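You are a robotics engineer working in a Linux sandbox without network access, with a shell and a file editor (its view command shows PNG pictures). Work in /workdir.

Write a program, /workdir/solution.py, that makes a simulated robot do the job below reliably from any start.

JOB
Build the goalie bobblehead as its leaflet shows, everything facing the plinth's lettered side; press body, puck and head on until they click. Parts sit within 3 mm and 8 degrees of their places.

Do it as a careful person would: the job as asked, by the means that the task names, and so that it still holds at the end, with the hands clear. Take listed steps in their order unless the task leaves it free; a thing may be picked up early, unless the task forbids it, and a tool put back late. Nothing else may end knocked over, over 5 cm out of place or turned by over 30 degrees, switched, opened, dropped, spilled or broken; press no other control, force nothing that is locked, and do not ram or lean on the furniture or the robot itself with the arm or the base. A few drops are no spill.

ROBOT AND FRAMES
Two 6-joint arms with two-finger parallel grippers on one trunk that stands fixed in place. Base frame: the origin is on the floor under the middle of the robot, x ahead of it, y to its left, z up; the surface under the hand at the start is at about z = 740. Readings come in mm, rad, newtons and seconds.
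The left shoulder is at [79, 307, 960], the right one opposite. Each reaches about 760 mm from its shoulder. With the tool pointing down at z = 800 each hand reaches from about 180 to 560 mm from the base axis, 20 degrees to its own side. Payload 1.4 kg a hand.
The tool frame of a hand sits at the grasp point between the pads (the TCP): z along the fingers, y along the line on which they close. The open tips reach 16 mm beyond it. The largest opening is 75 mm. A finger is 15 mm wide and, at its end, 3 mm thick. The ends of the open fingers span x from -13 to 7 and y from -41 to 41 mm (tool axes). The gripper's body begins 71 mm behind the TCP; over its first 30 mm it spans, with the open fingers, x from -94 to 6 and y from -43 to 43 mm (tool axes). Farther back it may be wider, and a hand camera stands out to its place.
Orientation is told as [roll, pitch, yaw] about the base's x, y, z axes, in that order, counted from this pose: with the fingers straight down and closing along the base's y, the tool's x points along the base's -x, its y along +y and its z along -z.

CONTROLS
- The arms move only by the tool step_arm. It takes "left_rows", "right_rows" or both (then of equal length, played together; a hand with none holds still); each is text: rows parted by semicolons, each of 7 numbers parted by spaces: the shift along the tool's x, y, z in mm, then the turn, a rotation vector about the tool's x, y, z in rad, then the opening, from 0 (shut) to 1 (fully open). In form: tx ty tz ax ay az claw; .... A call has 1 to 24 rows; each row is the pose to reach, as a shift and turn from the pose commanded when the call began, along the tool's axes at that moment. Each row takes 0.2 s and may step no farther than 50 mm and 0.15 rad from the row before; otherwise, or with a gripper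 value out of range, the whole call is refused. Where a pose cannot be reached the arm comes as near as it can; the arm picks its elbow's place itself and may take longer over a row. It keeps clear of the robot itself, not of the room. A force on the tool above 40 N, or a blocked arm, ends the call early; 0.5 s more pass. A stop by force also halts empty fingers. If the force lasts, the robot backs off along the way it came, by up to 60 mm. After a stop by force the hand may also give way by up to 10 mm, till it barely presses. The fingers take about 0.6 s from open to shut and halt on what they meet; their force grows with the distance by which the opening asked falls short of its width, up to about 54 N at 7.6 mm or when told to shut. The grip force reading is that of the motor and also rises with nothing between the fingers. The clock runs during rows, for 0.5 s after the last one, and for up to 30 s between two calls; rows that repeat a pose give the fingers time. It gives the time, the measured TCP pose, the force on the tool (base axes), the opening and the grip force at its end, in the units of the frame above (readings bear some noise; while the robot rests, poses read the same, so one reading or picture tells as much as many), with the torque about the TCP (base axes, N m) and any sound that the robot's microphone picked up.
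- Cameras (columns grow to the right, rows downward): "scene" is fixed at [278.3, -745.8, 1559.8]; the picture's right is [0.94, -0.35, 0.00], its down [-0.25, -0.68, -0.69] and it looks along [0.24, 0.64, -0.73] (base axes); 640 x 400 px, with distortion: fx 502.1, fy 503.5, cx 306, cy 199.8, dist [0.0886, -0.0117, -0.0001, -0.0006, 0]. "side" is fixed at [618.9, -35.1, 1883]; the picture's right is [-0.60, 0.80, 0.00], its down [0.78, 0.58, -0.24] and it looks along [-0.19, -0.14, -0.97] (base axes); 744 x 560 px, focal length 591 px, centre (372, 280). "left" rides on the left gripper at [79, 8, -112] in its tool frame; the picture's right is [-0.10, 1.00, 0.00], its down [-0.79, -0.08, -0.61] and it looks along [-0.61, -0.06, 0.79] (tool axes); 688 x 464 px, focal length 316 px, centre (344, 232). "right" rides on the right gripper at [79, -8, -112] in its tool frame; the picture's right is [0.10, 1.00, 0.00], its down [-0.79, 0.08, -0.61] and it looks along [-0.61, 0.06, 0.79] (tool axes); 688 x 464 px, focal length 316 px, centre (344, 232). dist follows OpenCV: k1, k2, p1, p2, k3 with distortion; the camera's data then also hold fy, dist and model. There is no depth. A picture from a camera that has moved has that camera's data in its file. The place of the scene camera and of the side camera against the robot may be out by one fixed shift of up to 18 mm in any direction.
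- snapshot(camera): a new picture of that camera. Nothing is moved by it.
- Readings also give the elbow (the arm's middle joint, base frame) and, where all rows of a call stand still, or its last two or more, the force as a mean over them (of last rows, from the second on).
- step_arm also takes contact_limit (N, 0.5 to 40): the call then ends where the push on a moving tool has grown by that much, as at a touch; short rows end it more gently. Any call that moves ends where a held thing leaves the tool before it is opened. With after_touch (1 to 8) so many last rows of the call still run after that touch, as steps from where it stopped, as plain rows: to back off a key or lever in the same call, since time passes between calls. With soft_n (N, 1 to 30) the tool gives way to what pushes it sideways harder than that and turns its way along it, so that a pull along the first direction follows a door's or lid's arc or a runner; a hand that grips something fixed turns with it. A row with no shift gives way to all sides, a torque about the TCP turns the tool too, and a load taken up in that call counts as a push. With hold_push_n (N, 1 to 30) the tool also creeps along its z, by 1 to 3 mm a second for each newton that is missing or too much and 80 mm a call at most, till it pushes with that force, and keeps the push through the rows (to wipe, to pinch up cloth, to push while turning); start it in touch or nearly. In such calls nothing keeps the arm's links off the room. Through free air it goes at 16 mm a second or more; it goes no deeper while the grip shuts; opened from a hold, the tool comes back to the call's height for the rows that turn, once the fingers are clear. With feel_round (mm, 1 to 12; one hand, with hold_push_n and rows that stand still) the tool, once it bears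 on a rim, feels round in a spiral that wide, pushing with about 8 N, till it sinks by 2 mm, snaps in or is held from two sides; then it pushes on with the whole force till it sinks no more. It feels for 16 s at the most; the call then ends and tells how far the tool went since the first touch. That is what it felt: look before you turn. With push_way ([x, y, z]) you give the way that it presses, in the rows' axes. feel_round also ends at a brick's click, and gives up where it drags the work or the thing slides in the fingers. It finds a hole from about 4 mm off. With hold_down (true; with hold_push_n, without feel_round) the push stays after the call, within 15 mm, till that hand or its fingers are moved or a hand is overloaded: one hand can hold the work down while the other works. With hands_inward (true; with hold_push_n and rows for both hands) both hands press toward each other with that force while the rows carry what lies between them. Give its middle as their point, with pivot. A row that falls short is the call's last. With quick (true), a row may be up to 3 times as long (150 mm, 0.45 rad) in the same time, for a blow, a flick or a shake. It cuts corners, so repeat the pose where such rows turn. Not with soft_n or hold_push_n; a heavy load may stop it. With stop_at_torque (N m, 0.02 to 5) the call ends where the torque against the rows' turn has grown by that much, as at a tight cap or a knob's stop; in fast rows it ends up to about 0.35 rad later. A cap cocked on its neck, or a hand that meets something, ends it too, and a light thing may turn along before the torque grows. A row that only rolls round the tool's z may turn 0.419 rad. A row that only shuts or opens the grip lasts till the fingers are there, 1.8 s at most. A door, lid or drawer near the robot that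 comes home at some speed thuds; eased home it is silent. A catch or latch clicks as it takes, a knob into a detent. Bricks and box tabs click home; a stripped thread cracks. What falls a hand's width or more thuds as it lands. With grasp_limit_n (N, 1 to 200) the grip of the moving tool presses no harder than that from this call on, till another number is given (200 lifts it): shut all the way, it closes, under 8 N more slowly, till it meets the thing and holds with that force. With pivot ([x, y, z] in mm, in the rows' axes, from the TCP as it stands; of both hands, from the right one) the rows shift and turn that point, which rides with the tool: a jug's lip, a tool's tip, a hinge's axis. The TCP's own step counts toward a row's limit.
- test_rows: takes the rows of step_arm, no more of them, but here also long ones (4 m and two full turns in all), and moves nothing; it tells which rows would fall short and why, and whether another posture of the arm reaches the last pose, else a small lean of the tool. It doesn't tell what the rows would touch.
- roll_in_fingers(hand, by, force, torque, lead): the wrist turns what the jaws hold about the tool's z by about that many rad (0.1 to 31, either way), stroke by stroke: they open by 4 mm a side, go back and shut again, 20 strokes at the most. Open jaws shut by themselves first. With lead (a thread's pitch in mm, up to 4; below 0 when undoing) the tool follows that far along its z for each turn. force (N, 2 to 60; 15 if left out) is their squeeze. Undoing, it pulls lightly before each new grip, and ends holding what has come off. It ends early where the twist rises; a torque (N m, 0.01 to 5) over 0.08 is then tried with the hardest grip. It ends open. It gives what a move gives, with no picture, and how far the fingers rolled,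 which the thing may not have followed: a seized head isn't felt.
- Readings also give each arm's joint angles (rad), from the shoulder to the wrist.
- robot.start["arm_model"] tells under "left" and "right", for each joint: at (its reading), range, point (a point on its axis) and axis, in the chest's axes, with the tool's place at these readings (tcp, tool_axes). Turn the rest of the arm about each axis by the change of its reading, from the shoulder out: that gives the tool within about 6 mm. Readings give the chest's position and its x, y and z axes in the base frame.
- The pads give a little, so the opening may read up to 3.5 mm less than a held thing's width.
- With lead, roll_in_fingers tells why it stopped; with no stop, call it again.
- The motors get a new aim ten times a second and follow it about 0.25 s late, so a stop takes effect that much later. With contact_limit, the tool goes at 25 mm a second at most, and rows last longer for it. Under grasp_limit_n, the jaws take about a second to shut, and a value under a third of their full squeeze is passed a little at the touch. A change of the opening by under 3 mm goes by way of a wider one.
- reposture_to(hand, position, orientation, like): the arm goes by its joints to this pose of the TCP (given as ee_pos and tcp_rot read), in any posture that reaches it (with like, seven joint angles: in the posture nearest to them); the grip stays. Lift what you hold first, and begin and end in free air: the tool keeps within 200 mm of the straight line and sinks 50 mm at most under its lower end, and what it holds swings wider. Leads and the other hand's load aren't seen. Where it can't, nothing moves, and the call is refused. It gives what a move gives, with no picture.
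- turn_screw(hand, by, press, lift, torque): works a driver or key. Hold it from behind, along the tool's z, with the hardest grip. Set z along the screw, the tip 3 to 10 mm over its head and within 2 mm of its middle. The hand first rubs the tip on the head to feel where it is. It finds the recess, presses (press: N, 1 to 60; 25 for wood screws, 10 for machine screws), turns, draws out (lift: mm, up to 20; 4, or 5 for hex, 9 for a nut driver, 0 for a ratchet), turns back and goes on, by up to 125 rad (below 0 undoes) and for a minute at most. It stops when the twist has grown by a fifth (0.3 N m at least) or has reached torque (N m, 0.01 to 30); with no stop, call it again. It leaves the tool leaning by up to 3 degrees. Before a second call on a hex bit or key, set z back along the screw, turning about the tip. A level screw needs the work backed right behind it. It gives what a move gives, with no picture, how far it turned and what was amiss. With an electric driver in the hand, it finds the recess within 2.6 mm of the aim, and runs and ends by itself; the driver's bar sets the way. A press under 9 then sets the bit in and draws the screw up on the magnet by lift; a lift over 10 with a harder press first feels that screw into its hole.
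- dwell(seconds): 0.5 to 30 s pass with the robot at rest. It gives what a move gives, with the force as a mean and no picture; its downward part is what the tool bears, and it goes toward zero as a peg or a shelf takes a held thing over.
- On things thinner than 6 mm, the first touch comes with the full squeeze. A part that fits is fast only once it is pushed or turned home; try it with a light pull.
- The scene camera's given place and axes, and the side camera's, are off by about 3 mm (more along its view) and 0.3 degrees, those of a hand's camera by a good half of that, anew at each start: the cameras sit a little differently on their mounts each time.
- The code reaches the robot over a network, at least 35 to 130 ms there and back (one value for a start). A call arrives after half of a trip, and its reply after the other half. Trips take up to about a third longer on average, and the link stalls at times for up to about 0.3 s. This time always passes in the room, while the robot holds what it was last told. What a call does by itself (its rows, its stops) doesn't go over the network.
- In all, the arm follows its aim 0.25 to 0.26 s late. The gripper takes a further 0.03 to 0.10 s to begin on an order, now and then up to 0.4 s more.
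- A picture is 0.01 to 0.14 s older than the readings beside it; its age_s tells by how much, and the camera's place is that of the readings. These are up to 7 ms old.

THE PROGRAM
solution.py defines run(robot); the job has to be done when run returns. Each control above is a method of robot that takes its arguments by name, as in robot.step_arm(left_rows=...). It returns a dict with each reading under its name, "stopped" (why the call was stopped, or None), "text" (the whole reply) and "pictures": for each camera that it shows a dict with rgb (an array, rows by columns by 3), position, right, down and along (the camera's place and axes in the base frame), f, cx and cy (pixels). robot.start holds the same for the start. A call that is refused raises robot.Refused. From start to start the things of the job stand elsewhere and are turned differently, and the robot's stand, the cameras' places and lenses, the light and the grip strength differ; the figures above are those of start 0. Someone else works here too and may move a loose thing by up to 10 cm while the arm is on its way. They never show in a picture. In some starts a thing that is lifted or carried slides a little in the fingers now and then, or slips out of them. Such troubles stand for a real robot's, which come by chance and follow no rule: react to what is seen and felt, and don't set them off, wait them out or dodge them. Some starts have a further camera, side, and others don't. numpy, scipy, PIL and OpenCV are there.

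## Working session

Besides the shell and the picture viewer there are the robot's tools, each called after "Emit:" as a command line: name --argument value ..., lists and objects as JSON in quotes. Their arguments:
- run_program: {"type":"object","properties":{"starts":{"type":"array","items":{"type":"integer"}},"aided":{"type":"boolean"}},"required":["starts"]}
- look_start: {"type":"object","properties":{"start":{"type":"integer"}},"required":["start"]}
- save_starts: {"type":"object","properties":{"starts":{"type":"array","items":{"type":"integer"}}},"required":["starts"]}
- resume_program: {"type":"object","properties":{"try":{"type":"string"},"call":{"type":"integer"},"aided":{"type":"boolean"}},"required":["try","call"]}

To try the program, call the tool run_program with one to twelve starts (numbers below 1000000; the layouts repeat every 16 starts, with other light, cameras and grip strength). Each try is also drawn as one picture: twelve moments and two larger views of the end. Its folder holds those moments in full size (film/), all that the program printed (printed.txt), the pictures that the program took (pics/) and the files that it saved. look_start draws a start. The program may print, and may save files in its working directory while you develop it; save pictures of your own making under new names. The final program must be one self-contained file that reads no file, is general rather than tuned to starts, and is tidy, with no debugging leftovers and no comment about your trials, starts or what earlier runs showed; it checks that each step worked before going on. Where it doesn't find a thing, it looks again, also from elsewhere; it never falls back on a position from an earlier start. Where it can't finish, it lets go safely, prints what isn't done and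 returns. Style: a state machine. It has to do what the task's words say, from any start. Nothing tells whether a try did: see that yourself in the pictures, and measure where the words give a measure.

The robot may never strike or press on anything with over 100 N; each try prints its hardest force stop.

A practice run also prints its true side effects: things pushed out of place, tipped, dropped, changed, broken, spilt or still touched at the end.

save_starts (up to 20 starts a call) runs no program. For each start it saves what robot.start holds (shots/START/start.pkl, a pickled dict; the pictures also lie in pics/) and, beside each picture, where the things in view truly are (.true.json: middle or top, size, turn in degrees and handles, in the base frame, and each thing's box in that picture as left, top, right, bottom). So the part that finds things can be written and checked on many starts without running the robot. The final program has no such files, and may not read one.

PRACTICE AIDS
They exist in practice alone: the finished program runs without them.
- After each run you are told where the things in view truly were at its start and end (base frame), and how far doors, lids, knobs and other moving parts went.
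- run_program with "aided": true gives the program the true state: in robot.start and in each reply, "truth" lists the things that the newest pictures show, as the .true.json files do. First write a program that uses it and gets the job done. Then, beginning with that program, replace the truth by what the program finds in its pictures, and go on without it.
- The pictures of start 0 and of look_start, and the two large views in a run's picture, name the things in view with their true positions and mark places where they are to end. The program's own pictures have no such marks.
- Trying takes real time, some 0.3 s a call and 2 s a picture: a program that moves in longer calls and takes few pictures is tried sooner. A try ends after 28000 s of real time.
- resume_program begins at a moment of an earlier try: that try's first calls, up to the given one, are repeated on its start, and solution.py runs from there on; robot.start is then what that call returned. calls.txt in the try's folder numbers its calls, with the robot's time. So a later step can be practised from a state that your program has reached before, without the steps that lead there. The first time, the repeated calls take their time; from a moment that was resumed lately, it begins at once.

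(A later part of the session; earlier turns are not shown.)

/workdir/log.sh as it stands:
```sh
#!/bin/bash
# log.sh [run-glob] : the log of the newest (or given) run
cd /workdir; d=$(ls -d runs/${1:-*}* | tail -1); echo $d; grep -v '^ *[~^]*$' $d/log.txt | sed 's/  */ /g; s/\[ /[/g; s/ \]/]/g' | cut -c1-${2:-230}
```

```bash
cd /workdir && cat src/l_job.py
```

```text
# ---------------------------------------------------------------- the job

OVERVIEW = np.array([0.0, -0.3, 1.72, 1.48, 0, 0])
PATIENCE = 24    # so many steps may fail before the job is given up


def next_aim(eye, misses):
    """The likeliest place of a seat's mouth about the one that is seen from the direction `eye`.

    Sight errs most along its own line. A miss tells where the mouth is not, and how high its rim lies.
    """
    places = np.stack(np.meshgrid(*[np.linspace(-4, 4, 25)] * 3), -1).reshape(-1, 3)
    odds = np.exp(-0.5 * (places @ inv(0.9 ** 2 * np.eye(3) + 1.6 ** 2 * np.outer(eye, eye)) * places).sum(1))
    for miss in misses:
        odds *= 1 - 0.8 * np.exp(-0.5 * ((places - miss)[:, :2] ** 2).sum(1) / 0.8 ** 2)
        odds *= np.exp(-0.5 * (places[:, 2] - min(miss[2], 1.5) - 0.3) ** 2 / len(misses))
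    return places[odds.argmax()] * [1, 1, 0]


def within(centre, radius):
    """The odds of places on the table, for a thing that should be about that near to a centre."""
    return lambda places: np.exp(-(np.linalg.norm(places - centre[:2], axis=-1) / radius) ** 6)


class Job(Skills):
    """The state machine. A state is a method that does its step, checks it and returns the next state."""

    def __init__(self, robot):
        super().__init__(robot)
        self.todo, self.measures, self.reviewed = list(SEATS), {}, False
        self.leg, self.eye, self.misses, self.setbacks, self.sunk, self.snaps_before = None, None, [], 0, np.inf, 0
        self.troubles, self.failures, self.refuted, self.upset = 0, [], [], False

    def run(self):
        state = self.start
        while state:
            try:
                state = state()
            except (Trouble, self.robot.Refused) as trouble:
                print(f'{state.__name__}: {trouble}')
                self.troubles += 1
                state = self.recover if self.troubles < PATIENCE + 3 else self.finish

    @property
    def arm(self):
        return self.arms[self.leg.side]

    @property
    def holding(self):
        return bool(self.leg and self.held(self.arm))

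    @property
    def lost(self):
        return [name for name in SHAPES if self.doubts[name] >= LOST]

    @property
    def unchecked(self):
        return [part for part in SEATS if part not in self.todo and part not in self.measures]

    # ---- finding the things

    def start(self):
        for arm in self.arms.values():
            self.park(arm)
            self.calibrate(arm)
        return self.survey

    def survey(self):
        """Looks over the whole table, for the things that are lost and for what else stands on it."""
        sights, variation = [], 0.2 * np.sin(2.4 * self.troubles)
        for side, arm in self.arms.items():
            for azimuth in (0.45, -0.1, -0.65):
                self.travel(arm, OVERVIEW + [SIDES[side] * (azimuth + variation), 0, 0, 0, 0, 0])
                sights.append(Sight(side, arm.joints, self.picture(arm)))
                self.tint[side] = np.median([sight.view.tint for sight in sights if sight.side == side], axis=0)
        for part in self.unchecked:
            self.dismiss(part)
        for name in self.belief.things():
            if self.belief.parent[name] == 'world' and not still_there(self.belief, sights, name):
                self.doubts[name] = LOST
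        for name in set(self.lost) & set(SEATS):
            self.belief.forget(name)
        for name in self.lost:
            self.find(name, sights)
        self.ground = Ground(self.belief, [(s.view, as_at(self.belief, s).pose(s.side + ' camera')) for s in sights])
        return self.choose

    def odds(self, name, near):
        """The odds of places for a thing, less where others are and where it was looked for in vain."""
        taken = [self.belief.middle(other) for other in self.belief.things()
                 if self.belief.root(other) != name and other not in self.lost]
        unlikely = [within(place, 40) for place in taken + [place for other, place in self.refuted if other == name]]
        return lambda places: near(places) * np.min([1 - 0.5 * there(places) for there in unlikely], axis=0, initial=1)

    def find(self, name, sights):
        """Searches the pictures of a survey for a thing."""
        if name == 'rest' and name not in self.belief.things():
            self.belief.put(name, 'world', stand(FREE, 0, 0), 0)
            for part, seat in IN_REST.items():
                self.belief.put(part, name, seat.pose, doubt(0.5, 0.3, 0.015, 0.005))
        near = within(np.zeros(2), 1000) if name == 'plinth' else within(self.belief.middle('plinth'), 600)
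        found = search(self.belief, sights, name, self.odds(name, near), self.upset)
        if not found or found[0][0].score < 0.3:
            self.upset = True
            raise Trouble(f'the {name} is nowhere to be seen')
        self.belief, self.doubts[name] = joined(self.belief, found, name), GLIMPSED

    def inspect(self, name):
        """Looks at a thing from near by. If its place is in doubt, it is searched for round about."""
        root, arm = self.belief.root(name), self.approach(name)
        if not self.doubts[root]:
            return self.look(arm, name)
        place = self.belief.middle(root)
        sight = Sight(arm.side, arm.joints, self.picture(arm))
        found = search(self.belief, [sight], root, self.odds(root, within(place, 190)), self.upset)
        if not found or found[0][0].score < SEEN[root] + 0.05:
            self.refuted += [(root, place)] * (self.doubts[root] == LOST - 1)
            raise self.not_seen(arm, root)
        self.belief, self.doubts[root] = joined(self.belief, found, root), 0

    # ---- taking a part

    def choose(self):
        """Plans the next leg: of the leaflet's next part, or of a later one that stands in its way."""
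        self.leg, self.eye, self.misses, self.setbacks = None, None, [], 0
        if self.troubles >= PATIENCE:
            return self.finish
        if self.ground is None or self.lost:
            return self.survey
        if self.doubts['plinth']:
            self.inspect('plinth')
        if self.unchecked:
            return self.verify
        if not self.todo:
            return self.finish if self.reviewed else self.review
        part = self.todo[0]
        self.inspect(part)
        planner = Planner(self.belief, self.ground, self.failures)
        leg = planner.leg(part)
        blocker, swept = planner.in_the_way(leg, part, [name for name in self.todo[1:] if name not in IN_REST])
        if blocker:
            self.inspect(blocker)
            leg = Planner(self.belief, self.ground, self.failures).leg(blocker, vacate=swept) or leg
        if not leg:
            self.ground = None
            raise Trouble(f'no grip brings the {part} to its place')
        self.leg = leg
        if leg.part == 'puck':
            self.belief = self.belief.with_loose('puck', leg.start, 2, 0.03)
        return self.reach

    def reach(self):
        """Brings the open fingers round the part, looking at it again on the way."""
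        arm, grip, part = self.arm, self.leg.grip, self.leg.part
        arm.fingers(grip.opening)
        self.travel(arm, self.belief.posture(arm.side, self.belief.pose(part) @ backed(grip, grip.gate + 25)))
        self.look(arm, part)
        self.slide(arm, self.belief.pose(part) @ backed(grip, grip.gate))
        self.look(arm, part)
        start = self.belief.pose(part)
        tips = apply(start @ grip.hand, hand_spheres(grip.opening)[:, :3])[:, 2].min() - TABLE
        start = shift(z=max(0, 4 - tips)) @ start
        scale = np.diag(1 / np.array([2, min(1.2, (grip.opening - grip.width) / 6), 2, 0.02, 0.04, 0.02]))
        for distance in (grip.gate, 0.6 * grip.gate, 0):
            if distance < grip.gate:
                self.slide(arm, start @ backed(grip, distance), 8)
            self.steer(arm, np.eye(4), start @ backed(grip, distance), scale)
        if tips < 3:
            self.lower(arm, np.eye(4), 8)
        self.look(arm, part)
        if np.linalg.norm(self.miss(arm, np.eye(4), self.belief.pose(part) @ grip.hand)[:3]) > 12:
            raise Trouble(f'the {part} is not between the fingers')
        return self.grasp

    def gripped(self):
        width = self.leg.grip.width
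        return max(width - 8, 2) < self.arm.width < width + 8

    def check_grip(self):
        if not self.gripped():
            raise Trouble(f'the {self.leg.part} is not in the fingers as it should be')

    def grasp(self):
        """Shuts the fingers, lifts the part and measures how it sits in them."""
        arm, part = self.arm, self.leg.part
        arm.fingers(0)
        self.check_grip()
        self.snaps_before, self.sunk, axis = arm.snaps, np.inf, self.belief.pose(part)[:3, 2]
        self.belief.attach(part, arm.side)
        self.belief.loosen(part, [0.7, 1.5, 0.7, 0.03, 0.03, 0.03], inv(self.belief.local[part]))
        self.slide(arm, shift(*lift(part) * (axis if axis[2] > 0.95 else UP)) @ self.belief.pose(arm.side))
        self.check_grip()
        self.look(arm, part)
        return self.carry if self.leg.seat.depth else self.set_down

    # ---- putting a part on

    def mouth(self, height=0.0):
        """The part's pose when it is that high over the mouth of its seat."""
        seat = self.leg.seat
        return shift(z=seat.depth + height) @ self.belief.pose(seat.base) @ seat.pose

    def height(self):
        return (self.belief.pose(self.leg.part) - self.mouth())[2, 3]

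    def hand_for(self, T):
        """The pose of the hand that gives the held part this pose."""
        return T @ self.belief.pose(self.leg.side, self.leg.part)

    def carry(self):
        """Brings the part near its seat. The other hand's camera watches if its own cannot, or has not done well."""
        arm, leg, other = self.arm, self.leg, self.arms[OTHER[self.leg.side]]
        watched = blind(self.belief, arm.side, self.belief.pose(arm.side, leg.part)) or self.setbacks % 3 == 2
        back = shift(z=25) if watched else shift(*(-45 * leg.grip.way * [1, 1, 0] + 35 * UP))
        self.eye = arm
        self.travel(arm, self.belief.posture(arm.side, self.hand_for(self.mouth() @ back)))
        self.check_grip()
        if watched:
            cost, q = self.vantage(other, leg.seat.base, alone=False)
            if cost < 20:
                self.travel(other, q, alone=False)
                self.eye = other
        self.look(self.eye, leg.seat.base, leg.part, trust=0.07)
        return self.align

    def align(self):
        """Steers the part to where a turn of the shoulder alone lowers it into its seat."""
        arm, part, across = self.arm, self.leg.part, 0.55
        self.slide(arm, self.hand_for(self.mouth(12)))
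        scale = np.diag(1 / doubt(across, 2, 0.035, across / SHAPES[part].high[0]))
        for _ in range(4):
            self.check_grip()
            self.look(self.eye, part, self.leg.seat.base, trust=0.1)
            point = self.belief.local[part]
            arc = (adjoint(inv(point)) @ LINKAGE.jacobian(arm.q))[:3, 1]
            scale[:2, 2] = -arc[:2] / arc[2] / across
            aim = next_aim(unit(self.belief.pose(self.eye.side + ' camera', part)[:3, 3]), self.misses)
            if self.steer(arm, point, self.mouth() @ shift(*(aim + 4.5 * arc / arc[2])), scale):
                break
        return self.insert

    def seated(self):
        seat = self.leg.seat
        if seat.clicks:
            return self.arm.snaps > self.snaps_before and self.height() < 10 - seat.depth
        return -seat.depth - 4 < self.sunk < -0.55 * seat.depth

    def clicks_missing(self, parts):
        """How many of these parts have not clicked, or have popped loose again, by what was heard."""
        return sum(SEATS[part].clicks for part in parts) - sum(arm.snaps - arm.pops for arm in self.arms.values())

    def firmest(self):
        """The most force that the part may be pressed with at its present height."""
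        seat = self.leg.seat
        if self.seated():
            return 24 if seat.clicks else 4 * (self.sunk > 2 - seat.depth)
        if not -seat.depth - 4 < self.sunk < -1.8:
            return 4
        return 24 if seat.clicks and self.sunk < 9 - seat.depth else 8

    def insert(self):
        """Sinks the part by small steps. It presses harder only once it is seen to have gone in."""
        arm, part, seat, force = self.arm, self.leg.part, self.leg.seat, 2
        parts = [name for name in SEATS if name == part or name not in self.todo]
        self.lower(arm, self.belief.local[part], self.height() + 2.5)
        landing = (inv(self.mouth()) @ self.belief.pose(part))[:3, 3]
        for _ in range(30):
            before = self.height()
            self.press(arm, part, self.mouth(max(before - 3, -seat.depth - 1)), force)
            self.check_grip()
            if seat.clicks and self.seated() and self.clicks_missing(parts) <= 0:
                break
            if before - self.height() < 1:
                self.look(self.eye, part, seat.base, trust=0.1)
                self.sunk = self.height()
                if force == 2:
                    landing[2] = self.sunk
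                force += 2 if force < 8 else 4
                if force > self.firmest():
                    break
        arm.relax()
        if self.seated():
            return self.release
        self.misses, self.sunk = [*self.misses, landing], np.inf
        if len(self.misses) % 4 == 0 or abs(landing[2]) > 2.5:
            raise Trouble(f'the {part} does not go into its seat')
        self.slide(arm, shift(z=12 - self.height()) @ self.belief.pose(arm.side))
        return self.align

    def set_down(self):
        """Puts the part on the table, lowering it till it rests there."""
        arm, point = self.arm, self.belief.local[self.leg.part]
        self.travel(arm, self.belief.posture(arm.side, self.hand_for(self.mouth(30))))
        if self.gripped() and not self.doubts[self.leg.part]:
            self.look(arm, self.leg.part)
            point = self.belief.local[self.leg.part]
        self.slide(arm, self.hand_for(self.mouth(10)))
        self.steer(arm, point, self.mouth(8), np.diag(1 / np.array([5, 5, 5, 0.03, 0.03, 0.06])))
        self.lower(arm, point, self.height() + 15)
        arm.relax()
        return self.release

    def back_off(self):
        arm, grip = self.arm, self.leg.grip
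        arm.fingers(grip.opening)
        self.slide(arm, self.belief.pose(arm.side) @ inv(grip.hand) @ backed(grip, grip.gate + 25))

    def release(self):
        part, seat = self.leg.part, self.leg.seat
        if seat.depth:
            self.belief.put(part, seat.base, seat.pose, doubt(0.7, 0.5, 0.03, 0.03))
            self.todo.remove(part)
        else:
            self.belief = self.belief.with_loose(part, seat.pose, 5, 0.1)
        self.doubts[part] = 0
        self.back_off()
        return self.verify if seat.depth else self.choose

    # ---- checking the work

    def measure(self, part, view, camera):
        """Measures a part against its seat in a picture, and notes the result if it is within the bounds."""
        seat, belief = SEATS[part], self.belief.moved()
        belief.put(part, seat.base, seat.pose, doubt(1, 2, 0.04, 0.04))
        score, belief = find_again(belief, view, camera, part)
        off = untwist(inv(seat.pose) @ belief.local[part])
        distance, angle = np.linalg.norm(off[:3]), np.degrees(np.linalg.norm(off[3:]))
        if score >= SEEN[part] and distance < 3 and angle < 8:
            self.belief, self.doubts[part] = belief, 0
            self.measures[part] = f'{distance:.1f} mm and {angle:.1f} degrees from its place'

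    def dismiss(self, part):
        """Gives up a part that was not seen in its place. If it has no click to vouch for it, it is done again."""
        self.doubts[part] = 0
        if SEATS[part].clicks:
            self.measures[part] = 'clicked on, but not seen to be within 3 mm and 8 degrees of its place'
        else:
            self.todo = [name for name in SEATS if name == part or name in self.todo]
            self.doubts[part], self.upset = LOST, True
            self.belief.forget(part)

    def verify(self):
        """Measures the parts that have been put on; one that seems amiss is looked at from elsewhere."""
        arm, self.leg, self.eye = self.eye, None, None
        arm = arm or self.approach(self.unchecked[0])
        view = self.look(arm, 'plinth')
        for part in self.unchecked:
            self.measure(part, view, arm.side + ' camera')
        for part in self.unchecked:
            self.bad_views.append(self.belief.pose(arm.side + ' camera')[:3, 3])
            self.doubts[part] += 1
            if self.doubts[part] == LOST:
                self.dismiss(part)
        return self.choose

    def review(self):
        """Has all parts measured once more, now that the last one is on."""
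        self.measures, self.reviewed, self.eye = {}, True, self.approach('body')
        return self.verify

    # ---- when a step has failed

    def recover(self):
        """Gets the hand clear of the work, with the part if it is still held and not yet in its seat."""
        if not self.leg:
            return self.choose
        arm, part = self.arm, self.leg.part
        self.setbacks += 1
        if not self.holding:
            if not self.doubts[self.belief.root(part)]:
                self.failures.append((part, arm.side, self.leg.grip.hand.tolist()))
            return self.withdraw
        if arm.width < 2:
            self.belief.forget(part)
            self.doubts[part], self.upset = LOST, True
            return self.withdraw
        if self.leg.seat.depth and np.linalg.norm((self.belief.pose(part) - self.mouth())[:2, 3]) < 10:
            if self.seated():
                arm.relax()
                return self.release
            self.slide(arm, shift(z=max(30 - self.height(), 5)) @ self.belief.pose(arm.side))
        if self.troubles >= PATIENCE or self.lost or not self.gripped() or self.setbacks > 5:
            return self.abandon
        return self.regauge

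    def withdraw(self):
        with contextlib.suppress(Trouble):
            self.back_off()
        return self.choose

    def regauge(self):
        """Measures the held part anew, with the bare table behind it, and its base; then plans on from there."""
        arm, leg = self.arm, self.leg
        self.inspect('plinth')
        before = self.belief.local[leg.part]
        self.belief.loosen(leg.part, [1.5, 0.5, 1.5, 0.02, 0.06 + 0.1 * self.doubts[leg.part], 0.02], inv(before))
        self.look(arm, leg.part, trust=0.02)
        if np.linalg.norm((self.belief.local[leg.part] - before)[:3, 3]) > 1.5:
            self.misses = []
        grip = leg.grip._replace(hand=inv(self.belief.local[leg.part]))
        self.leg = Planner(self.belief, self.ground, self.failures).leg(leg.part, held=(arm.side, grip)) or leg
        return self.carry if self.leg.seat.depth else self.set_down

    def abandon(self):
        """Chooses the nearest free spot of the table for the held part, as it hangs, to begin afresh with it."""
        part, T = self.leg.part, self.belief.pose(self.leg.part)
        spots = self.ground.spots(self.belief.scene('world', [name for name in self.belief.things() if name != part]))
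        if not len(spots):
            return self.finish
        x, y, _ = spots[np.linalg.norm(spots - T[:3, 3], axis=1).argmin()]
        lay = SHAPES[part].lying(-T[2, :3])
        self.failures.append((part, self.leg.side, self.leg.grip.hand.tolist()))
        self.leg = self.leg._replace(seat=Seat('world', stand(x, y, heading(T @ inv(lay))) @ lay, 0, False))
        self.doubts[part], self.upset = MISSED, True
        return self.set_down

    def finish(self):
        """Lets go of what may still be held, takes the hands away and reports."""
        steps = [lambda: self.lower(self.arm, np.eye(4), 150), self.back_off] if self.holding else []
        for step in steps + [functools.partial(self.park, arm) for arm in self.arms.values()]:
            with contextlib.suppress(Trouble, self.robot.Refused):
                step()
        for part in SEATS:
            print(f'{part}:', 'not done' if part in self.todo else self.measures.get(part, 'put on, but not measured'))
        if self.clicks_missing(set(SEATS) - set(self.todo)) > 0:
            print('not done: a part has popped loose and has not clicked again')


def run(robot):
    Job(robot).run()
```

```bash
cd /workdir && cat src/c_vision.py dev/hooks.py
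```

```text
# ---------------------------------------------------------------- pictures

# Each paint is a blend of two Gaussians: mean and spread of warmth, purpleness and log brightness,
# all measured against the table. The last two rows are for the table and for everything else.
COLOURS = np.array([
    [(-.16, .24, -.6, .17, .10, .6), (-.32, .51, -.7, .12, .22, .5)],
    [(0.0, -.32, .1, .18, .14, .45), (.50, -.74, -.3, .25, .20, .4)],
    [(-.10, -.01, -.1, .10, .04, .4), (-.28, -.02, .6, .08, .03, .4)],
    [(-.35, .03, -.6, .09, .05, .55), (-.04, .08, -1.5, .18, .08, .6)],
    [(-.18, 0.0, -.3, .10, .03, .4), (-.36, -.01, .3, .09, .04, .4)],
    [(.33, -.05, -.3, .13, .04, .35), (.58, -.12, -.6, .13, .05, .4)],
    [(.35, -.09, -.2, .14, .04, .45), (.15, -.05, .2, .10, .03, .3)],
    [(0.0, .17, -1.5, .18, .09, .5), (-.36, .08, -.2, .08, .08, .7)],
    [(-.38, .04, -.6, .07, .05, .8), (-.33, .17, -1.7, .12, .10, .7)],
    [(-.24, -.01, .3, .13, .03, .5), (-.24, .07, -.7, .12, .07, .6)],
    [(.02, 0.0, 0.0, .08, .025, .2), (.05, 0.0, -.2, .14, .035, .5)],
    [(-.25, -.02, .5, .14, .04, .5), (-.10, 0.0, -.4, .35, .25, .9)]], np.float32)
FINGER_HULLS = np.array([
    [(7, 0, 16), (7, 3, 16), (-2, 0, 16), (-14, 0, 1), (-55, 1, -35), (7, 26, -48), (3, 27, -70), (3, 1, -70)],
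    [(-55, 1, -35), (-94, 1, -44), (-94, 1, -70), (3, 1, -70), (3, 27, -70), (3, 27, -58), (3, 1, -58), (-55, 20, -50)]])
FINGER_RIM = np.array([(-42, 1.8, -24), (-14, -0.8, 1), (-2, -0.65, 14.1), (7, -0.3, 14.1), (7, 2.3, 14.1),
                       (7, 7.0, -12.2), (7, 19.5, -42)])
PALM_HULL = np.array(list(itertools.product((6, -94), (-46, 46), (-56, -120))))
Outline = namedtuple('Outline', 'points uv normal paints')
LINE = -2    # in place of the paints beside an edge, for a thin light line


def sample(image, uv):
    uv = np.asarray(uv, np.float32)
    return cv2.remap(image, uv[..., 0], uv[..., 1], cv2.INTER_LINEAR, borderMode=cv2.BORDER_REPLICATE)


def blur(image, sigma):
    return cv2.GaussianBlur(image, (0, 0), sigma)


def contrast(a, b):
    """The step between two colours, with a change of hue counting threefold, and that per brightness."""
    mean, step = (a + b) / 2, b - a
    along = (step * unit(mean + 5)).sum(-1)
    size = np.sqrt(np.maximum(9 * (step ** 2).sum(-1) - 8 * along ** 2, 0))
    return size, size / (mean.mean(-1) + 12)


def paint_odds(colour):
    """For each paint, the chance that a pixel shows it and not the background; last, that it is the table."""
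    mean, spread = COLOURS[..., :3].reshape(-1, 3), COLOURS[..., 3:].reshape(-1, 3)
    square = colour ** 2 @ spread.T ** -2 - 2 * colour @ (mean / spread ** 2).T + ((mean / spread) ** 2).sum(1)
    density = np.exp(-0.5 * np.minimum(square, 60)) / spread.prod(1)
    density = density[..., ::2] + density[..., 1::2]
    table, other = 0.7 * density[..., -2:-1], 0.3 * density[..., -1:] + 0.01
    return np.concatenate([density[..., :-2] / (density[..., :-2] + table + other), table / (table + other)], -1)


class View:
    """A picture, its colours measured against the table's, and where the hand is not in the way."""

    def __init__(self, picture, table_tint=None):
        self.rgb = picture['rgb'].astype(np.float32)
        self.f, self.centre = picture['f'], np.array([picture['cx'], picture['cy']]) - 0.5
        self.clear = np.ones(self.rgb.shape[:2], np.float32)
        colour = np.log(blur(self.rgb, 0.8) + 3) @ np.float32([[.57, .82, .333], [.25, -1.39, .333], [-.82, .57, .333]])
        tint = colour[::4, ::4, :2].reshape(-1, 2)
        self.tint, spread = ((0.6, 0.09), 0.25) if table_tint is None else (table_tint, 0.1)
        for spread in (spread, 0.12, 0.08):
            weight = np.exp(-0.5 * ((tint - self.tint) ** 2).sum(1) / spread ** 2)
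            self.tint = (weight @ tint + 300 * np.array(self.tint)) / (weight.sum() + 300)
        colour[..., :2] -= self.tint
        wood = np.exp(-0.5 * (colour[::8, ::8, :2] ** 2).sum(-1) / 0.08 ** 2) + 1e-4
        colour[..., 2] -= cv2.resize(blur(wood * colour[::8, ::8, 2], 8) / blur(wood, 8), self.size)
        self.colour = colour

    @property
    def size(self):
        return self.rgb.shape[1::-1]

    def odds(self):
        return paint_odds(self.colour)

    def pixels(self, step=1):
        return np.dstack(np.meshgrid(*(np.arange(0, n, step) for n in self.size)))

    def project(self, points):
        return points[..., :2] / np.maximum(points[..., 2:], 1) * self.f + self.centre

    def rays(self, uv):
        return np.c_[(uv - self.centre) / self.f, np.ones(len(uv))]

    def shows(self, uv):
        inside = ((uv >= 2) & (uv < np.array(self.size) - 3)).all(-1)
        x, y = (uv * inside[..., None]).round().astype(int).T
        return inside & (self.clear[y, x].T > 0.5)

    def hide_hand(self, mount, opening):
        fingers = [(hull + [0, opening / 2, 0]) * [1, side, 1] for hull in FINGER_HULLS for side in (-1, 1)]
        for hull in [PALM_HULL, *fingers]:
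            corners = self.project(apply(inv(mount), hull)).round().astype(np.int32)
            cv2.fillConvexPoly(self.clear, cv2.convexHull(corners), 0)
        self.clear = cv2.erode(self.clear, np.ones((5, 5), np.uint8))

    def window(self, middle, half, zoom):
        """The square round a pixel, made smaller by the factor zoom."""
        part, n = copy.copy(self), int(half / zoom) + 1
        part.f, part.centre = self.f / zoom, (self.centre - middle) / zoom + n
        to_part = np.c_[np.eye(2) / zoom, n - middle / zoom]
        for name, soften, border in (('rgb', 0.6, 1), ('colour', 0.3, 1), ('clear', 0.01, 0)):
            image = blur(getattr(self, name), soften * zoom)
            setattr(part, name, cv2.warpAffine(image, to_part, (2 * n + 1, 2 * n + 1), borderMode=border))
        return part


def cast(scene, rays):
    """Nearest hits of a camera's rays in a list of (shape, pose): depth, which shape, solid, face, paint."""
    depth, hits = np.full(len(rays), np.inf), np.full((4, len(rays)), -1)
    for i, (shape, T) in enumerate(scene):
        d, solid, face = shape.cast(-T[:3, 3] @ T[:3, :3], rays @ T[:3, :3])
        k = d < depth
        depth[k], hits[:, k] = d[k], np.array([np.full(len(d), i), solid, face, shape.paint[solid]])[:, k]
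    return depth, *hits


def normals(view, T, points, tangent):
    return unit(view.project(apply(T, points + 0.01 * tangent)) - view.project(apply(T, points)))[:, ::-1] * [1, -1]


def outline(view, scene, index, spacing=2.5):
    """The visible edges of one shape of a scene, with the paints on their two sides (-1: unknown)."""
    shape, T = scene[index]
    eye = inv(T)[:3, 3]
    points, tangent, solid = shape.rims(eye, spacing * np.linalg.norm(eye - shape.middle) / view.f)
    seen = apply(T, points)
    uv, normal = view.project(seen), normals(view, T, points, tangent)
    k = np.flatnonzero(view.shows(uv) & (seen[:, 2] > 20))
    k = k[cast(scene, view.rays(uv[k]))[0] > seen[k, 2] - 0.4]
    sides = view.rays(np.r_[uv[k] - 0.7 * normal[k], uv[k] + 0.7 * normal[k]])
    _, owner, hit, face, paint = (a.reshape(2, -1) for a in cast(scene, sides))
    own = (owner == index) & (hit == solid[k])
    keep = own.any(0) & ((paint[0] != paint[1]) | (owner[0] != owner[1]) | (own.all(0) & (face[0] != face[1])))
    k = k[keep]
    return Outline(points[k], uv[k], normal[k], paint[:, keep].T)


def with_net(view, scene, index, edges):
    """A backdrop's outline together with the lines of its net, where they show apart."""
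    T = scene[index][1]
    points = np.linspace(NET[:, 0], NET[:, 1], 24).reshape(-1, 3)
    tangent = np.tile(unit(NET[:, 1] - NET[:, 0]), (24, 1))
    seen, normal = apply(T, points), normals(view, T, points, tangent)
    uv = view.project(seen)
    apart = np.abs(((view.project(apply(T, points + 8 * np.abs(tangent[:, ::-1]))) - uv) * normal).sum(1))
    k = view.shows(uv) & (apart > 6) & (cast(scene, view.rays(uv))[0] > seen[:, 2] - 0.4)
    return Outline(*map(np.concatenate, zip(edges, (points[k], uv[k], normal[k], np.full((k.sum(), 2), LINE)))))


def match(view, edges, sigma):
    """How far along its normal each edge lies in the picture, and how well it shows (0 to 1)."""
    t = np.arange(-int(2.5 * sigma) - 3, int(2.5 * sigma) + 3.1, 0.5)
    uv = edges.uv[:, None] + t[:, None] * edges.normal[:, None]
    rgb, odds = sample(view.rgb, uv), paint_odds(sample(view.colour, uv))
    strength, size = contrast(rgb[:, :-4], rgb[:, 4:])[1], contrast(rgb[:, :-4] ** 1.5, rgb[:, 4:] ** 1.5)[0]
    line, light = edges.paints[:, 0] == LINE, rgb[..., 1]
    size[line] = np.maximum(2 * light[:, 2:-2] - light[:, :-4] - light[:, 4:], 0)[line]
    strength[line] = 2 * size[line] / (light[line, 2:-2] + 12)
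    left, mid, right, t, each = size[:, :-2], size[:, 1:-1], size[:, 2:], t[3:-3], np.arange(len(uv))
    merit = ((mid >= left) & (mid > right)) * (strength / (strength + 0.2))[:, 1:-1]
    first, second = (odds[each, :, paint] * (paint >= 0)[:, None] for paint in edges.paints.T)
    change = (first - second)[:, :-6] - (first - second)[:, 6:]
    best = each, (merit * np.exp(1.5 * change.clip(-1, 1) - 0.5 * (t / sigma) ** 2)).argmax(1)
    vertex = (left - right)[best] / (2 * (left - 2 * mid + right)[best] - 1e-6)
    return t[best[1]] + 0.5 * np.clip(vertex, -0.5, 0.5), merit[best]


def pixel_jacobian(view, T, points, normal):
    """How edge points move along their normals in the picture when their shape moves in its own axes."""
    seen, normal = apply(T, points), np.broadcast_to(normal, (len(points), 2))
    pull = np.c_[normal, -(normal * seen[:, :2] / seen[:, 2:]).sum(1)] * view.f / seen[:, 2:] @ T[:3, :3]
    return np.c_[pull, np.cross(points, pull)]


class Finder:
    """Searches the piece of a picture where a group of shapes may be, by colours and edges together."""
    PAINTS = len(COLOURS) - 1

    def __init__(self, view, group, spread, others=()):
        self.spread, self.random = spread + 1e-8 * np.eye(6), np.random.default_rng(0)
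        points = np.vstack([apply(T, shape.corners) for shape, T in group])
        uv = view.project(points).clip(-40, np.array(view.size) + 40)
        centre, radius = (uv.min(0) + uv.max(0)) / 2, np.ptp(uv, axis=0).max() / 2
        J = self.flow(view, group[0][1], points.mean(0, keepdims=True))[0]
        doubt = min(np.sqrt(np.diag(J @ spread @ J.T).max()), 150)
        zoom = max(1, radius / 55, doubt / 25)
        self.view = view.window(centre, radius + 3 * doubt + 8 * zoom, zoom)
        pixels = self.view.pixels()
        hidden = cast(others, self.view.rays(pixels.reshape(-1, 2)))[0] < points[:, 2].mean()
        self.clear = self.view.clear * ~hidden.reshape(pixels.shape[:2])
        self.view.clear = np.ones_like(self.clear)
        steps = [1.3 * np.array([np.cos(a), np.sin(a)]) for a in np.arange(8) * np.pi / 8]
        edge = np.dstack([contrast(*(sample(self.view.rgb, pixels + s * step) for s in (-1, 1)))[1] for step in steps])
        edge = edge / (edge + 0.25)
        cues = np.dstack([2 * paint_odds(self.view.colour) - 1, 2 * edge - 1.4 * np.roll(edge, 4, axis=2) - 0.2])
        self.cues = [blur(cues * self.clear[..., None], sigma) for sigma in (2.2, 1.2, 0.7, 0.3)]

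    @staticmethod
    def flow(view, T, points):
        return np.stack([pixel_jacobian(view, T, apply(inv(T), points), axis) for axis in np.eye(2)], 1)

    def template(self, group):
        """The cues that the group should show, as rows of point, pixel, cue and weight."""
        edges = [outline(self.view, group, i) for i in range(len(group))]
        points = np.vstack([apply(T, e.points) for (_, T), e in zip(group, edges)])
        _, uv, normal, paints = map(np.concatenate, zip(*edges))
        way = (np.arctan2(normal[:, 1], normal[:, 0]) * 8 / np.pi).round() % 8
        outward = normal * np.where(paints[:, :1] < 0, -2.5, 2.5)
        pixels = self.random.uniform(uv.min(0), uv.max(0), (700, 2)) if len(uv) else uv
        depth, *_, paint = cast(group, self.view.rays(pixels))
        kinds = ((np.c_[points, uv, self.PAINTS + way], 0.5),
                 (np.c_[points, uv + outward, paints.max(1)][paints.min(1) < 0], -0.2),
                 (np.c_[self.view.rays(pixels) * depth.clip(0, 1e4)[:, None], pixels, paint][paint >= 0], 0.3))
        kinds = [(self.random.permutation(rows)[:160], weight) for rows, weight in kinds]
        return np.vstack([np.c_[rows, np.full(len(rows), weight / max(len(rows), 8))] for rows, weight in kinds])

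    def search(self, group, draws=2000):
        """Shifts the group within its doubt. Returns the best score and the first shape's pose there."""
        rows, T = self.template(group), group[0][1]
        if len(rows) < 20:
            return 0.0, T
        root = np.linalg.cholesky(self.spread)
        flow = (self.flow(self.view, T, rows[:, :3]) @ root).reshape(-1, 6)
        z = 1.3 * self.random.standard_normal((draws, 6))
        for cues, reach in zip(self.cues, (2.0, 1.0, 0.5, 0.5)):
            uv = rows[:, 3:5] + (z @ flow.T).reshape(len(z), -1, 2)
            x, y = (uv + 0.5).clip(0, len(cues) - 1).astype(int).transpose(2, 0, 1)
            share = np.maximum(self.clear[y, x] @ np.abs(rows[:, 6]), 0.45)
            score = cues[y, x, rows[:, 5].astype(int)] @ rows[:, 6] * 1.1 / (share + 0.1) - 0.003 * (z ** 2).sum(1)
            order = np.argsort(-score)[:int(10 * reach)]
            best, jitter = z[order[0]], np.linalg.cholesky(inv(np.eye(6) + flow.T @ flow / len(rows) / reach ** 2))
            z = np.r_[z[order], self.random.choice(z[order], draws // 3) + self.random.normal(size=(draws // 3, 6)) @ jitter.T]
        return score.max(), T @ twist(root @ best)


def finger_outline(view, T, opening):
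    """The silhouettes of the two fingers, for a hand whose pose before the camera is T."""
    pieces = []
    for side in (-1, 1):
        rim = (FINGER_RIM + [0, opening / 2, 0]) * [1, side, 1]
        for a, b in zip(rim, rim[1:]):
            t = np.linspace(0, 1, int(np.linalg.norm(b - a) / 1.6) + 2)[1:-1, None]
            pieces.append((a + t * (b - a), (b - a) * np.ones_like(t), np.tile([BLACK, -1][::side], t.shape)))
    points, tangent, paints = map(np.vstack, zip(*pieces))
    return Outline(points, view.project(apply(T, points)), normals(view, T, points, tangent), paints)



# ---- development hooks
import pickle, time, traceback, os, builtins
np.set_printoptions(linewidth=220, suppress=True, precision=2)
LOG = open('log.txt', 'w'); N = dict(call=0, look=0, survey=0); TRUTH = {}; PICKLES = True; T0 = time.process_time()
def say(*a): LOG.write('[%d] ' % N['call'] + ' '.join(map(str, a)) + '\n'); LOG.flush()
def mm(v): return np.r_[np.round(v[:3], 1), np.round(np.degrees(v[3:]), 1)]
class Spy:
    def __init__(s, robot): s.r = robot; s.start = robot.start; s.Refused = robot.Refused; s.last = s.job = None; s.note(robot.start)
    def note(s, r):
        for t in r.get('truth') or []:
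            o = TRUTH.get(t['name']); TRUTH[t['name']] = t
            if o and 'tilt' in t and short(t) and s.job and not (s.job.holding and s.job.leg.part == short(t)) and (np.abs(np.subtract(o['centre'], t['centre'])).max() > 4 or abs(t.get('tilt', 0) - o.get('tilt', 0)) > 9): say('TRUTH', short(t), o['centre'], o['yaw'], '->', t['centre'], t['yaw'], 'tilt', t.get('tilt'), t['foot_top_z'])
    def __getattr__(s, name):
        def call(**k):
            r = getattr(s.r, name)(**k); N['call'] += 1; s.last = {**(s.last or {}), **r}; s.note(r)
            extra = [l for l in r['text'].splitlines() if not l.startswith(('time', 'left_', 'right_', 'chest')) and l.strip() and 'joints allow' not in l and 'stops so far' not in l] if name != 'snapshot' else []
            if extra: say('TEXT', *extra)
            return r
        return call
def short(t):
    for w, n in (('bobblehead plinth','plinth'),('goalie body','body'),('bear head','head'),('backdrop board','backdrop'),('goalie stick','stick'),('tiny puck','puck')):
        if w in t['name']: return n
def overlay(view, belief, camera, names, text):
    names = [n for n in names if n in belief.things()]
    scene = belief.scene(camera, belief.things()); uv = np.vstack([outline(view, scene, belief.things().index(n)).uv for n in names] + [np.zeros((0, 2))])
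    if len(uv) < 2: uv = np.array([[0, 0], view.size], float)
    size = 480; c = (uv.min(0) + uv.max(0)) / 2; s = size / ((uv.max(0) - uv.min(0)).max() + 30); M = np.c_[-np.eye(2) * s, size / 2 + c * s]
    im = cv2.warpAffine((255 * (view.rgb / 255) ** .6).astype(np.uint8), M, (size, size), flags=cv2.INTER_CUBIC)
    for u in uv @ M[:, :2].T + M[:, 2]: cv2.circle(im, tuple((u * 8).astype(int)), 3, (0, 255, 255), -1, cv2.LINE_AA, 3)
    cv2.putText(im, text, (2, 16), 0, .55, (255, 255, 0)); cv2.imwrite('look%03d.jpg' % N['look'], im[..., ::-1], [1, 90])
_look, _again, _steer, _search, _drive, _press = Skills.look, find_again, Skills.steer, search, Arm.drive, Skills.press; SCORES = []; DRIVES = []
def find_again(b, view, cam, name, *a):
    r = _again(b, view, cam, name, *a); SCORES.append('%s %.2f %s' % (name, r[0], mm(untwist(inv(b.pose(name, cam)) @ r[1].pose(name, cam))))); return r
_pic = Skills.picture
def picture(self, arm): N['view'] = _pic(self, arm); return N['view']
Skills.picture = picture
def where(b, n): T = b.pose(n); return '(%.0f,%.0f,%.0f) y%.0f d%s' % (*b.middle(n), np.degrees(heading(T)), str(-T[2, :3].round(2)) if T[2, 2] < .98 else '')
def search(b, sights, name, odds, upset):
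    t = time.process_time()
    if len(sights) > 1 and N.get('sights') is not sights:
        N['sights'] = sights; N['survey'] += 1
        pickle.dump((vars(b), [(s, q, v.rgb.astype(np.uint8), v.tint) for s, q, v in sights]), open('survey%s.pkl' % ('' if N['survey'] == 1 else N['survey']), 'wb'))
    found = _search(b, sights, name, odds, upset); N['look'] += 1
    if len(sights) == 1 and PICKLES: s = sights[0]; pickle.dump((vars(b), s.view.rgb.astype(np.uint8), s.view.tint, s.side, 75, [name]), open('look%03d.pkl' % N['look'], 'wb'))
    if found:
        (score, f), s = found[0]; rival = [o for o, _ in found if np.linalg.norm(o.belief.middle(name) - f.middle(name)) > 70 or np.linalg.norm(untwist(inv(f.pose(name)) @ o.belief.pose(name))[3:]) > .35]
        say('FAR' if len(sights) > 1 else 'NEAR', N['look'], name, '%.2f/%d' % (score, len(agreeing(found, found[0][0], name))), where(f, name), *(('rival %.2f' % rival[0].score, where(rival[0].belief, name)) if rival else ()), '%.0fs' % (time.process_time() - t))
        overlay(s.view, f, s.side + ' camera', f.family(name), '%d %s %.2f' % (N['look'], name, score))
    else: say('NOTHING', N['look'], name)
    return found
def drive(self, rows, lead, *a):
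    q0, c0, lag = self.q, self.command, self.lag.copy(); _drive(self, rows, lead, *a); DRIVES.append((N['call'], self.side, len(rows), q0, c0, rows[-1], self.command, self.q, lag))
Arm.drive = drive
def press(self, arm, part, goal, force):
    h0 = self.height(); _press(self, arm, part, goal, force)
    say('press', force, 'h %.1f -> %.1f' % (h0, self.height()), -self.miss(arm, self.belief.local[part], goal)[:2].round(1), 'F', np.array(arm.reply[arm.side + '_contact_force']))
Skills.press = press
def print(*a):
    say('PRINT', *a)
def look(self, arm, *names, **k):
    N['look'] += 1; SCORES.clear(); b0 = self.belief.moved(); cam = arm.side + ' camera'
    try: return _look(self, arm, *names, **k)
    finally:
        view = N['view']; say('look', N['look'], arm.side[0], *SCORES)
        pickle.dump((vars(b0), view.rgb.astype(np.uint8), view.tint, arm.side, arm.width, names), open('look%03d.pkl' % N['look'], 'wb')) if PICKLES else 0
        overlay(view, self.belief, cam, [m for n in names if n in SHAPES for m in self.belief.family(self.belief.root(n))], '%d %s' % (N['look'], ' '.join(names)))
Skills.look = look
_inp = Job.measure
def measure(self, part, *a):
    SCORES.clear(); _inp(self, part, *a); say('measure' if part in self.measures else 'AMISS', *SCORES)
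Job.measure = measure
def steer(self, arm, point, goal, tol):
    m0, c0 = self.miss(arm, point, goal), N['call']; ok = _steer(self, arm, point, goal, tol); ok or N['call'] - c0 < 3 or say('steer', N['call'] - c0, mm(m0), '->', mm(self.miss(arm, point, goal)), '%.1f' % np.abs(tol @ self.miss(arm, point, goal)).max()); return ok
Skills.steer = steer
_low = Skills.lower
def lower(self, arm, point, d):
    _low(self, arm, point, d); say('lower', mm(untwist(inv(self.mouth()) @ self.belief.pose(self.leg.part))), 'w=%.1f' % arm.width)
Skills.lower = lower
_fin = Arm.fingers
def fingers(self, opening):
    _fin(self, opening); opening or say('shut', self.width)
Arm.fingers = fingers
_ground = Ground.__init__
def ground(self, b, views):
    _ground(self, b, views); cv2.imwrite('ground%d.png' % N['survey'], np.clip(self.height[::-1, ::-1] * .8 + 20 * self.inside[::-1, ::-1], 0, 255).astype(np.uint8))
Ground.__init__ = ground
_leg = Planner.leg
def leg(self, name, *a, **k):
    N['plan'] = N.get('plan', 0) + 1; t = time.process_time(); r = _leg(self, name, *a, **k)
    if not r or self.belief.pose(name)[2, 2] < .95: pickle.dump((vars(self.belief), vars(self.ground), name), open('plan%02d.pkl' % N['plan'], 'wb')); say('plan', N['plan'], name, r and round(r.cost), '%.0fs' % (time.process_time() - t))
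    return r
Planner.leg = leg
def traced(name):
    f = getattr(Job, name)
    def g(self, *a):
        leg = self.leg
        if name == 'reach' or name == 'set_down': more = '%s %s to %s %s z%.0f p%.2f c%.0f' % (leg.side, leg.part, leg.seat.base, '' if leg.seat.depth else '(%.0f,%.0f up%.1f)' % (*leg.seat.pose[:2, 3], leg.seat.pose[2, 2]), leg.grip.hand[2, 3], pitch_of(leg.grip.hand), leg.cost)
        elif name == 'release': more = '%s misses %s' % (leg.part, np.round(self.misses, 1).tolist())
        else: more = 'w=%.1f' % self.arm.width if leg else ''
        say('==', name, 't=%.0f/%.0f' % ((self.robot.last or {'time': 0})['time'], time.process_time() - T0), more)
        return f(self, *a)
    g.__name__ = name; setattr(Job, name, g)
def run(robot):
    for n in 'survey choose reach set_down release recover regauge abandon review finish'.split(): traced(n)
    try: spy = Spy(robot); spy.job = Job(spy); spy.job.run()
    except SystemExit: pass
    except BaseException: say(traceback.format_exc()); builtins.print(traceback.format_exc()[-150:])
    pickle.dump(DRIVES, open('drives.pkl', 'wb'))
```

```bash
cd /workdir && ./log.sh 020_start47 | head -60; ls runs/020_start47 | head -80
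```

```text
runs/020_start47
[4] == survey t=8/0 
[17] FAR 1 plinth 0.89/3 (494,207,753) y-47 d rival 0.65 (343,525,753) y131 d 24s
[17] FAR 2 rest 0.66/2 (690,-28,770) y-52 d rival 0.65 (762,-31,770) y-46 d 25s
[17] FAR 3 body 0.65/3 (375,145,808) y24 d rival 0.44 (515,28,808) y-49 d 27s
[17] FAR 4 puck 0.65/2 (710,594,745) y0 d rival 0.54 (241,468,745) y0 d 2s
[17] FAR 5 head 0.76/3 (533,25,773) y176 d rival 0.53 (464,215,773) y66 d 21s
[17] == choose t=28/102 
[20] NEAR 6 plinth 0.88/1 (512,212,753) y-46 d 6s
[24] NEAR 7 rest 0.72/1 (755,-37,770) y-46 d 5s
[24] plan 1 backdrop None 0s
[26] NEAR 8 body 0.56/1 (367,142,808) y23 d 0s
[26] == reach t=96/116 right body to world (320,200 up1.0) z70 p0.55 c25
[28] look 9 r body 0.56 [1.3 1.2 2. -0.2 0.4 -0.1]
[30] look 10 r body 0.52 [-0. 0.7 0.6 -0.3 0. 0.]
[38] look 11 r body 0.53 [-0. 0.3 0.4 -0.2 -0. 0.]
[39] shut 58.4
[41] look 12 r body 0.56 [-0.2 -0.4 -0.3 -0.6 -0.1 -0.2]
[41] == set_down t=120/119 right body to world (320,200 up1.0) z70 p0.55 c25
[43] look 13 r body 0.56 [0. 0. -0.1 -0.1 -0. -0.]
[46] lower [2.8 -4.5 2.3 -1.3 -0.3 -0.1] w=58.4
[47] == release t=131/120 body misses []
[49] == choose t=135/120 w=75.1
[52] look 14 r rest 0.75 [-2.6 -0. -1.7 -0.1 0.3 0.2] backdrop 0.90 [0. 0. 0. 0.1 -0.1 -0.1]
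[52] == reach t=142/122 right backdrop to plinth z88 p1.42 c48
[54] look 15 r rest 0.74 [-1.1 2.4 -0.4 -0.1 0. -0.6] backdrop 0.84 [-0. -0. 0. -0. 0. -0.]
[56] look 16 r rest 0.75 [0.6 0.7 0.7 -0.1 0. -0.3] backdrop 0.83 [0. -0.1 0. -0. -0. -0.]
[59] steer 3 [3. 1.4 0.9 -0. 0.4 0.5] -> [1.2 0. 1.3 -0. 0.9 -0.1] 0.7
[66] steer 3 [2.8 2.8 0.8 -0.3 0.3 0.1] -> [0.8 0.2 1.1 0.3 0.2 -0.6] 0.6
[67] look 17 r rest 0.67 [-0.6 2.6 -0.7 -0.4 0.1 1.9] backdrop 0.80 [0.1 -1.1 0.2 -2. -0.1 -1.3]
[68] shut 0.0
[68] PRINT grasp: the backdrop is not in the fingers as it should be
[68] == recover t=169/127 w=0.0
[70] == choose t=173/127 w=74.9
[72] look 18 r rest 0.66 [0.8 -2.4 -0.3 -0.3 -0. -0.] backdrop 0.91 [0.2 -1.2 -0.4 -3.4 -0. -0.7]
[72] plan 6 backdrop None 0s
[72] plan 7 backdrop None 0s
[72] PRINT choose: no grip brings the backdrop to its place
[72] == recover t=178/129 
[72] == choose t=178/129 
[72] == survey t=178/129 
[87] == choose t=208/132 
[90] look 19 r rest 0.75 [-0.1 -1.2 -0.6 -0.2 0. -0.1] backdrop 0.89 [-0.1 -0.2 0. -0.2 0. 0.]
[90] plan 8 backdrop None 0s
[90] plan 9 backdrop None 0s
[90] PRINT choose: no grip brings the backdrop to its place
[90] == recover t=218/135 
[90] == choose t=218/135 
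[90] == survey t=218/135 
[105] FAR 20 puck 0.88/3 (456,118,745) y0 d rival 0.63 (844,532,745) y0 d 2s
[105] == choose t=246/140 
[108] look 21 r rest 0.75 [-0.1 -1. -0.6 -0.2 0. -0.] backdrop 0.90 [-0. -0.1 0. -0.1 0. 0.]
[108] plan 10 backdrop None 0s
[108] plan 11 backdrop None 0s
[108] PRINT choose: no grip brings the backdrop to its place
[108] == recover t=258/142 
[108] == choose t=258/142 
[108] == survey t=258/142 
[123] == choose t=287/145 
[126] look 22 r rest 0.74 [0.1 -1. -0.4 -0.2 0.1 -0.1] backdrop 0.90 [-0. -0. 0. -0. -0. 0.]
calls.txt
drives.pkl
film
film.png
ground1.png
ground2.png
log.txt
look001.jpg
look002.jpg
look003.jpg
look004.jpg
look005.jpg
look006.jpg
look006.pkl
look007.jpg
look007.pkl
look008.jpg
look008.pkl
look009.jpg
look009.pkl
look010.jpg
look010.pkl
look011.jpg
look011.pkl
look012.jpg
look012.pkl
look013.jpg
look013.pkl
look014.jpg
look014.pkl
look015.jpg
look015.pkl
look016.jpg
look016.pkl
look017.jpg
look017.pkl
look018.jpg
look018.pkl
look019.jpg
look019.pkl
look020.jpg
look021.jpg
look021.pkl
look022.jpg
look022.pkl
look023.jpg
look023.pkl
look024.jpg
look024.pkl
look025.jpg
look025.pkl
look026.jpg
look026.pkl
look027.jpg
look027.pkl
look028.jpg
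look028.pkl
look029.jpg
look029.pkl
look030.jpg
look030.pkl
look031.jpg
look031.pkl
look032.jpg
look032.pkl
look033.jpg
look033.pkl
look034.jpg
look034.pkl
look035.jpg
look035.pkl
look036.jpg
look036.pkl
look037.jpg
look037.pkl
look038.jpg
look038.pkl
look039.jpg
look039.pkl
look040.jpg
```

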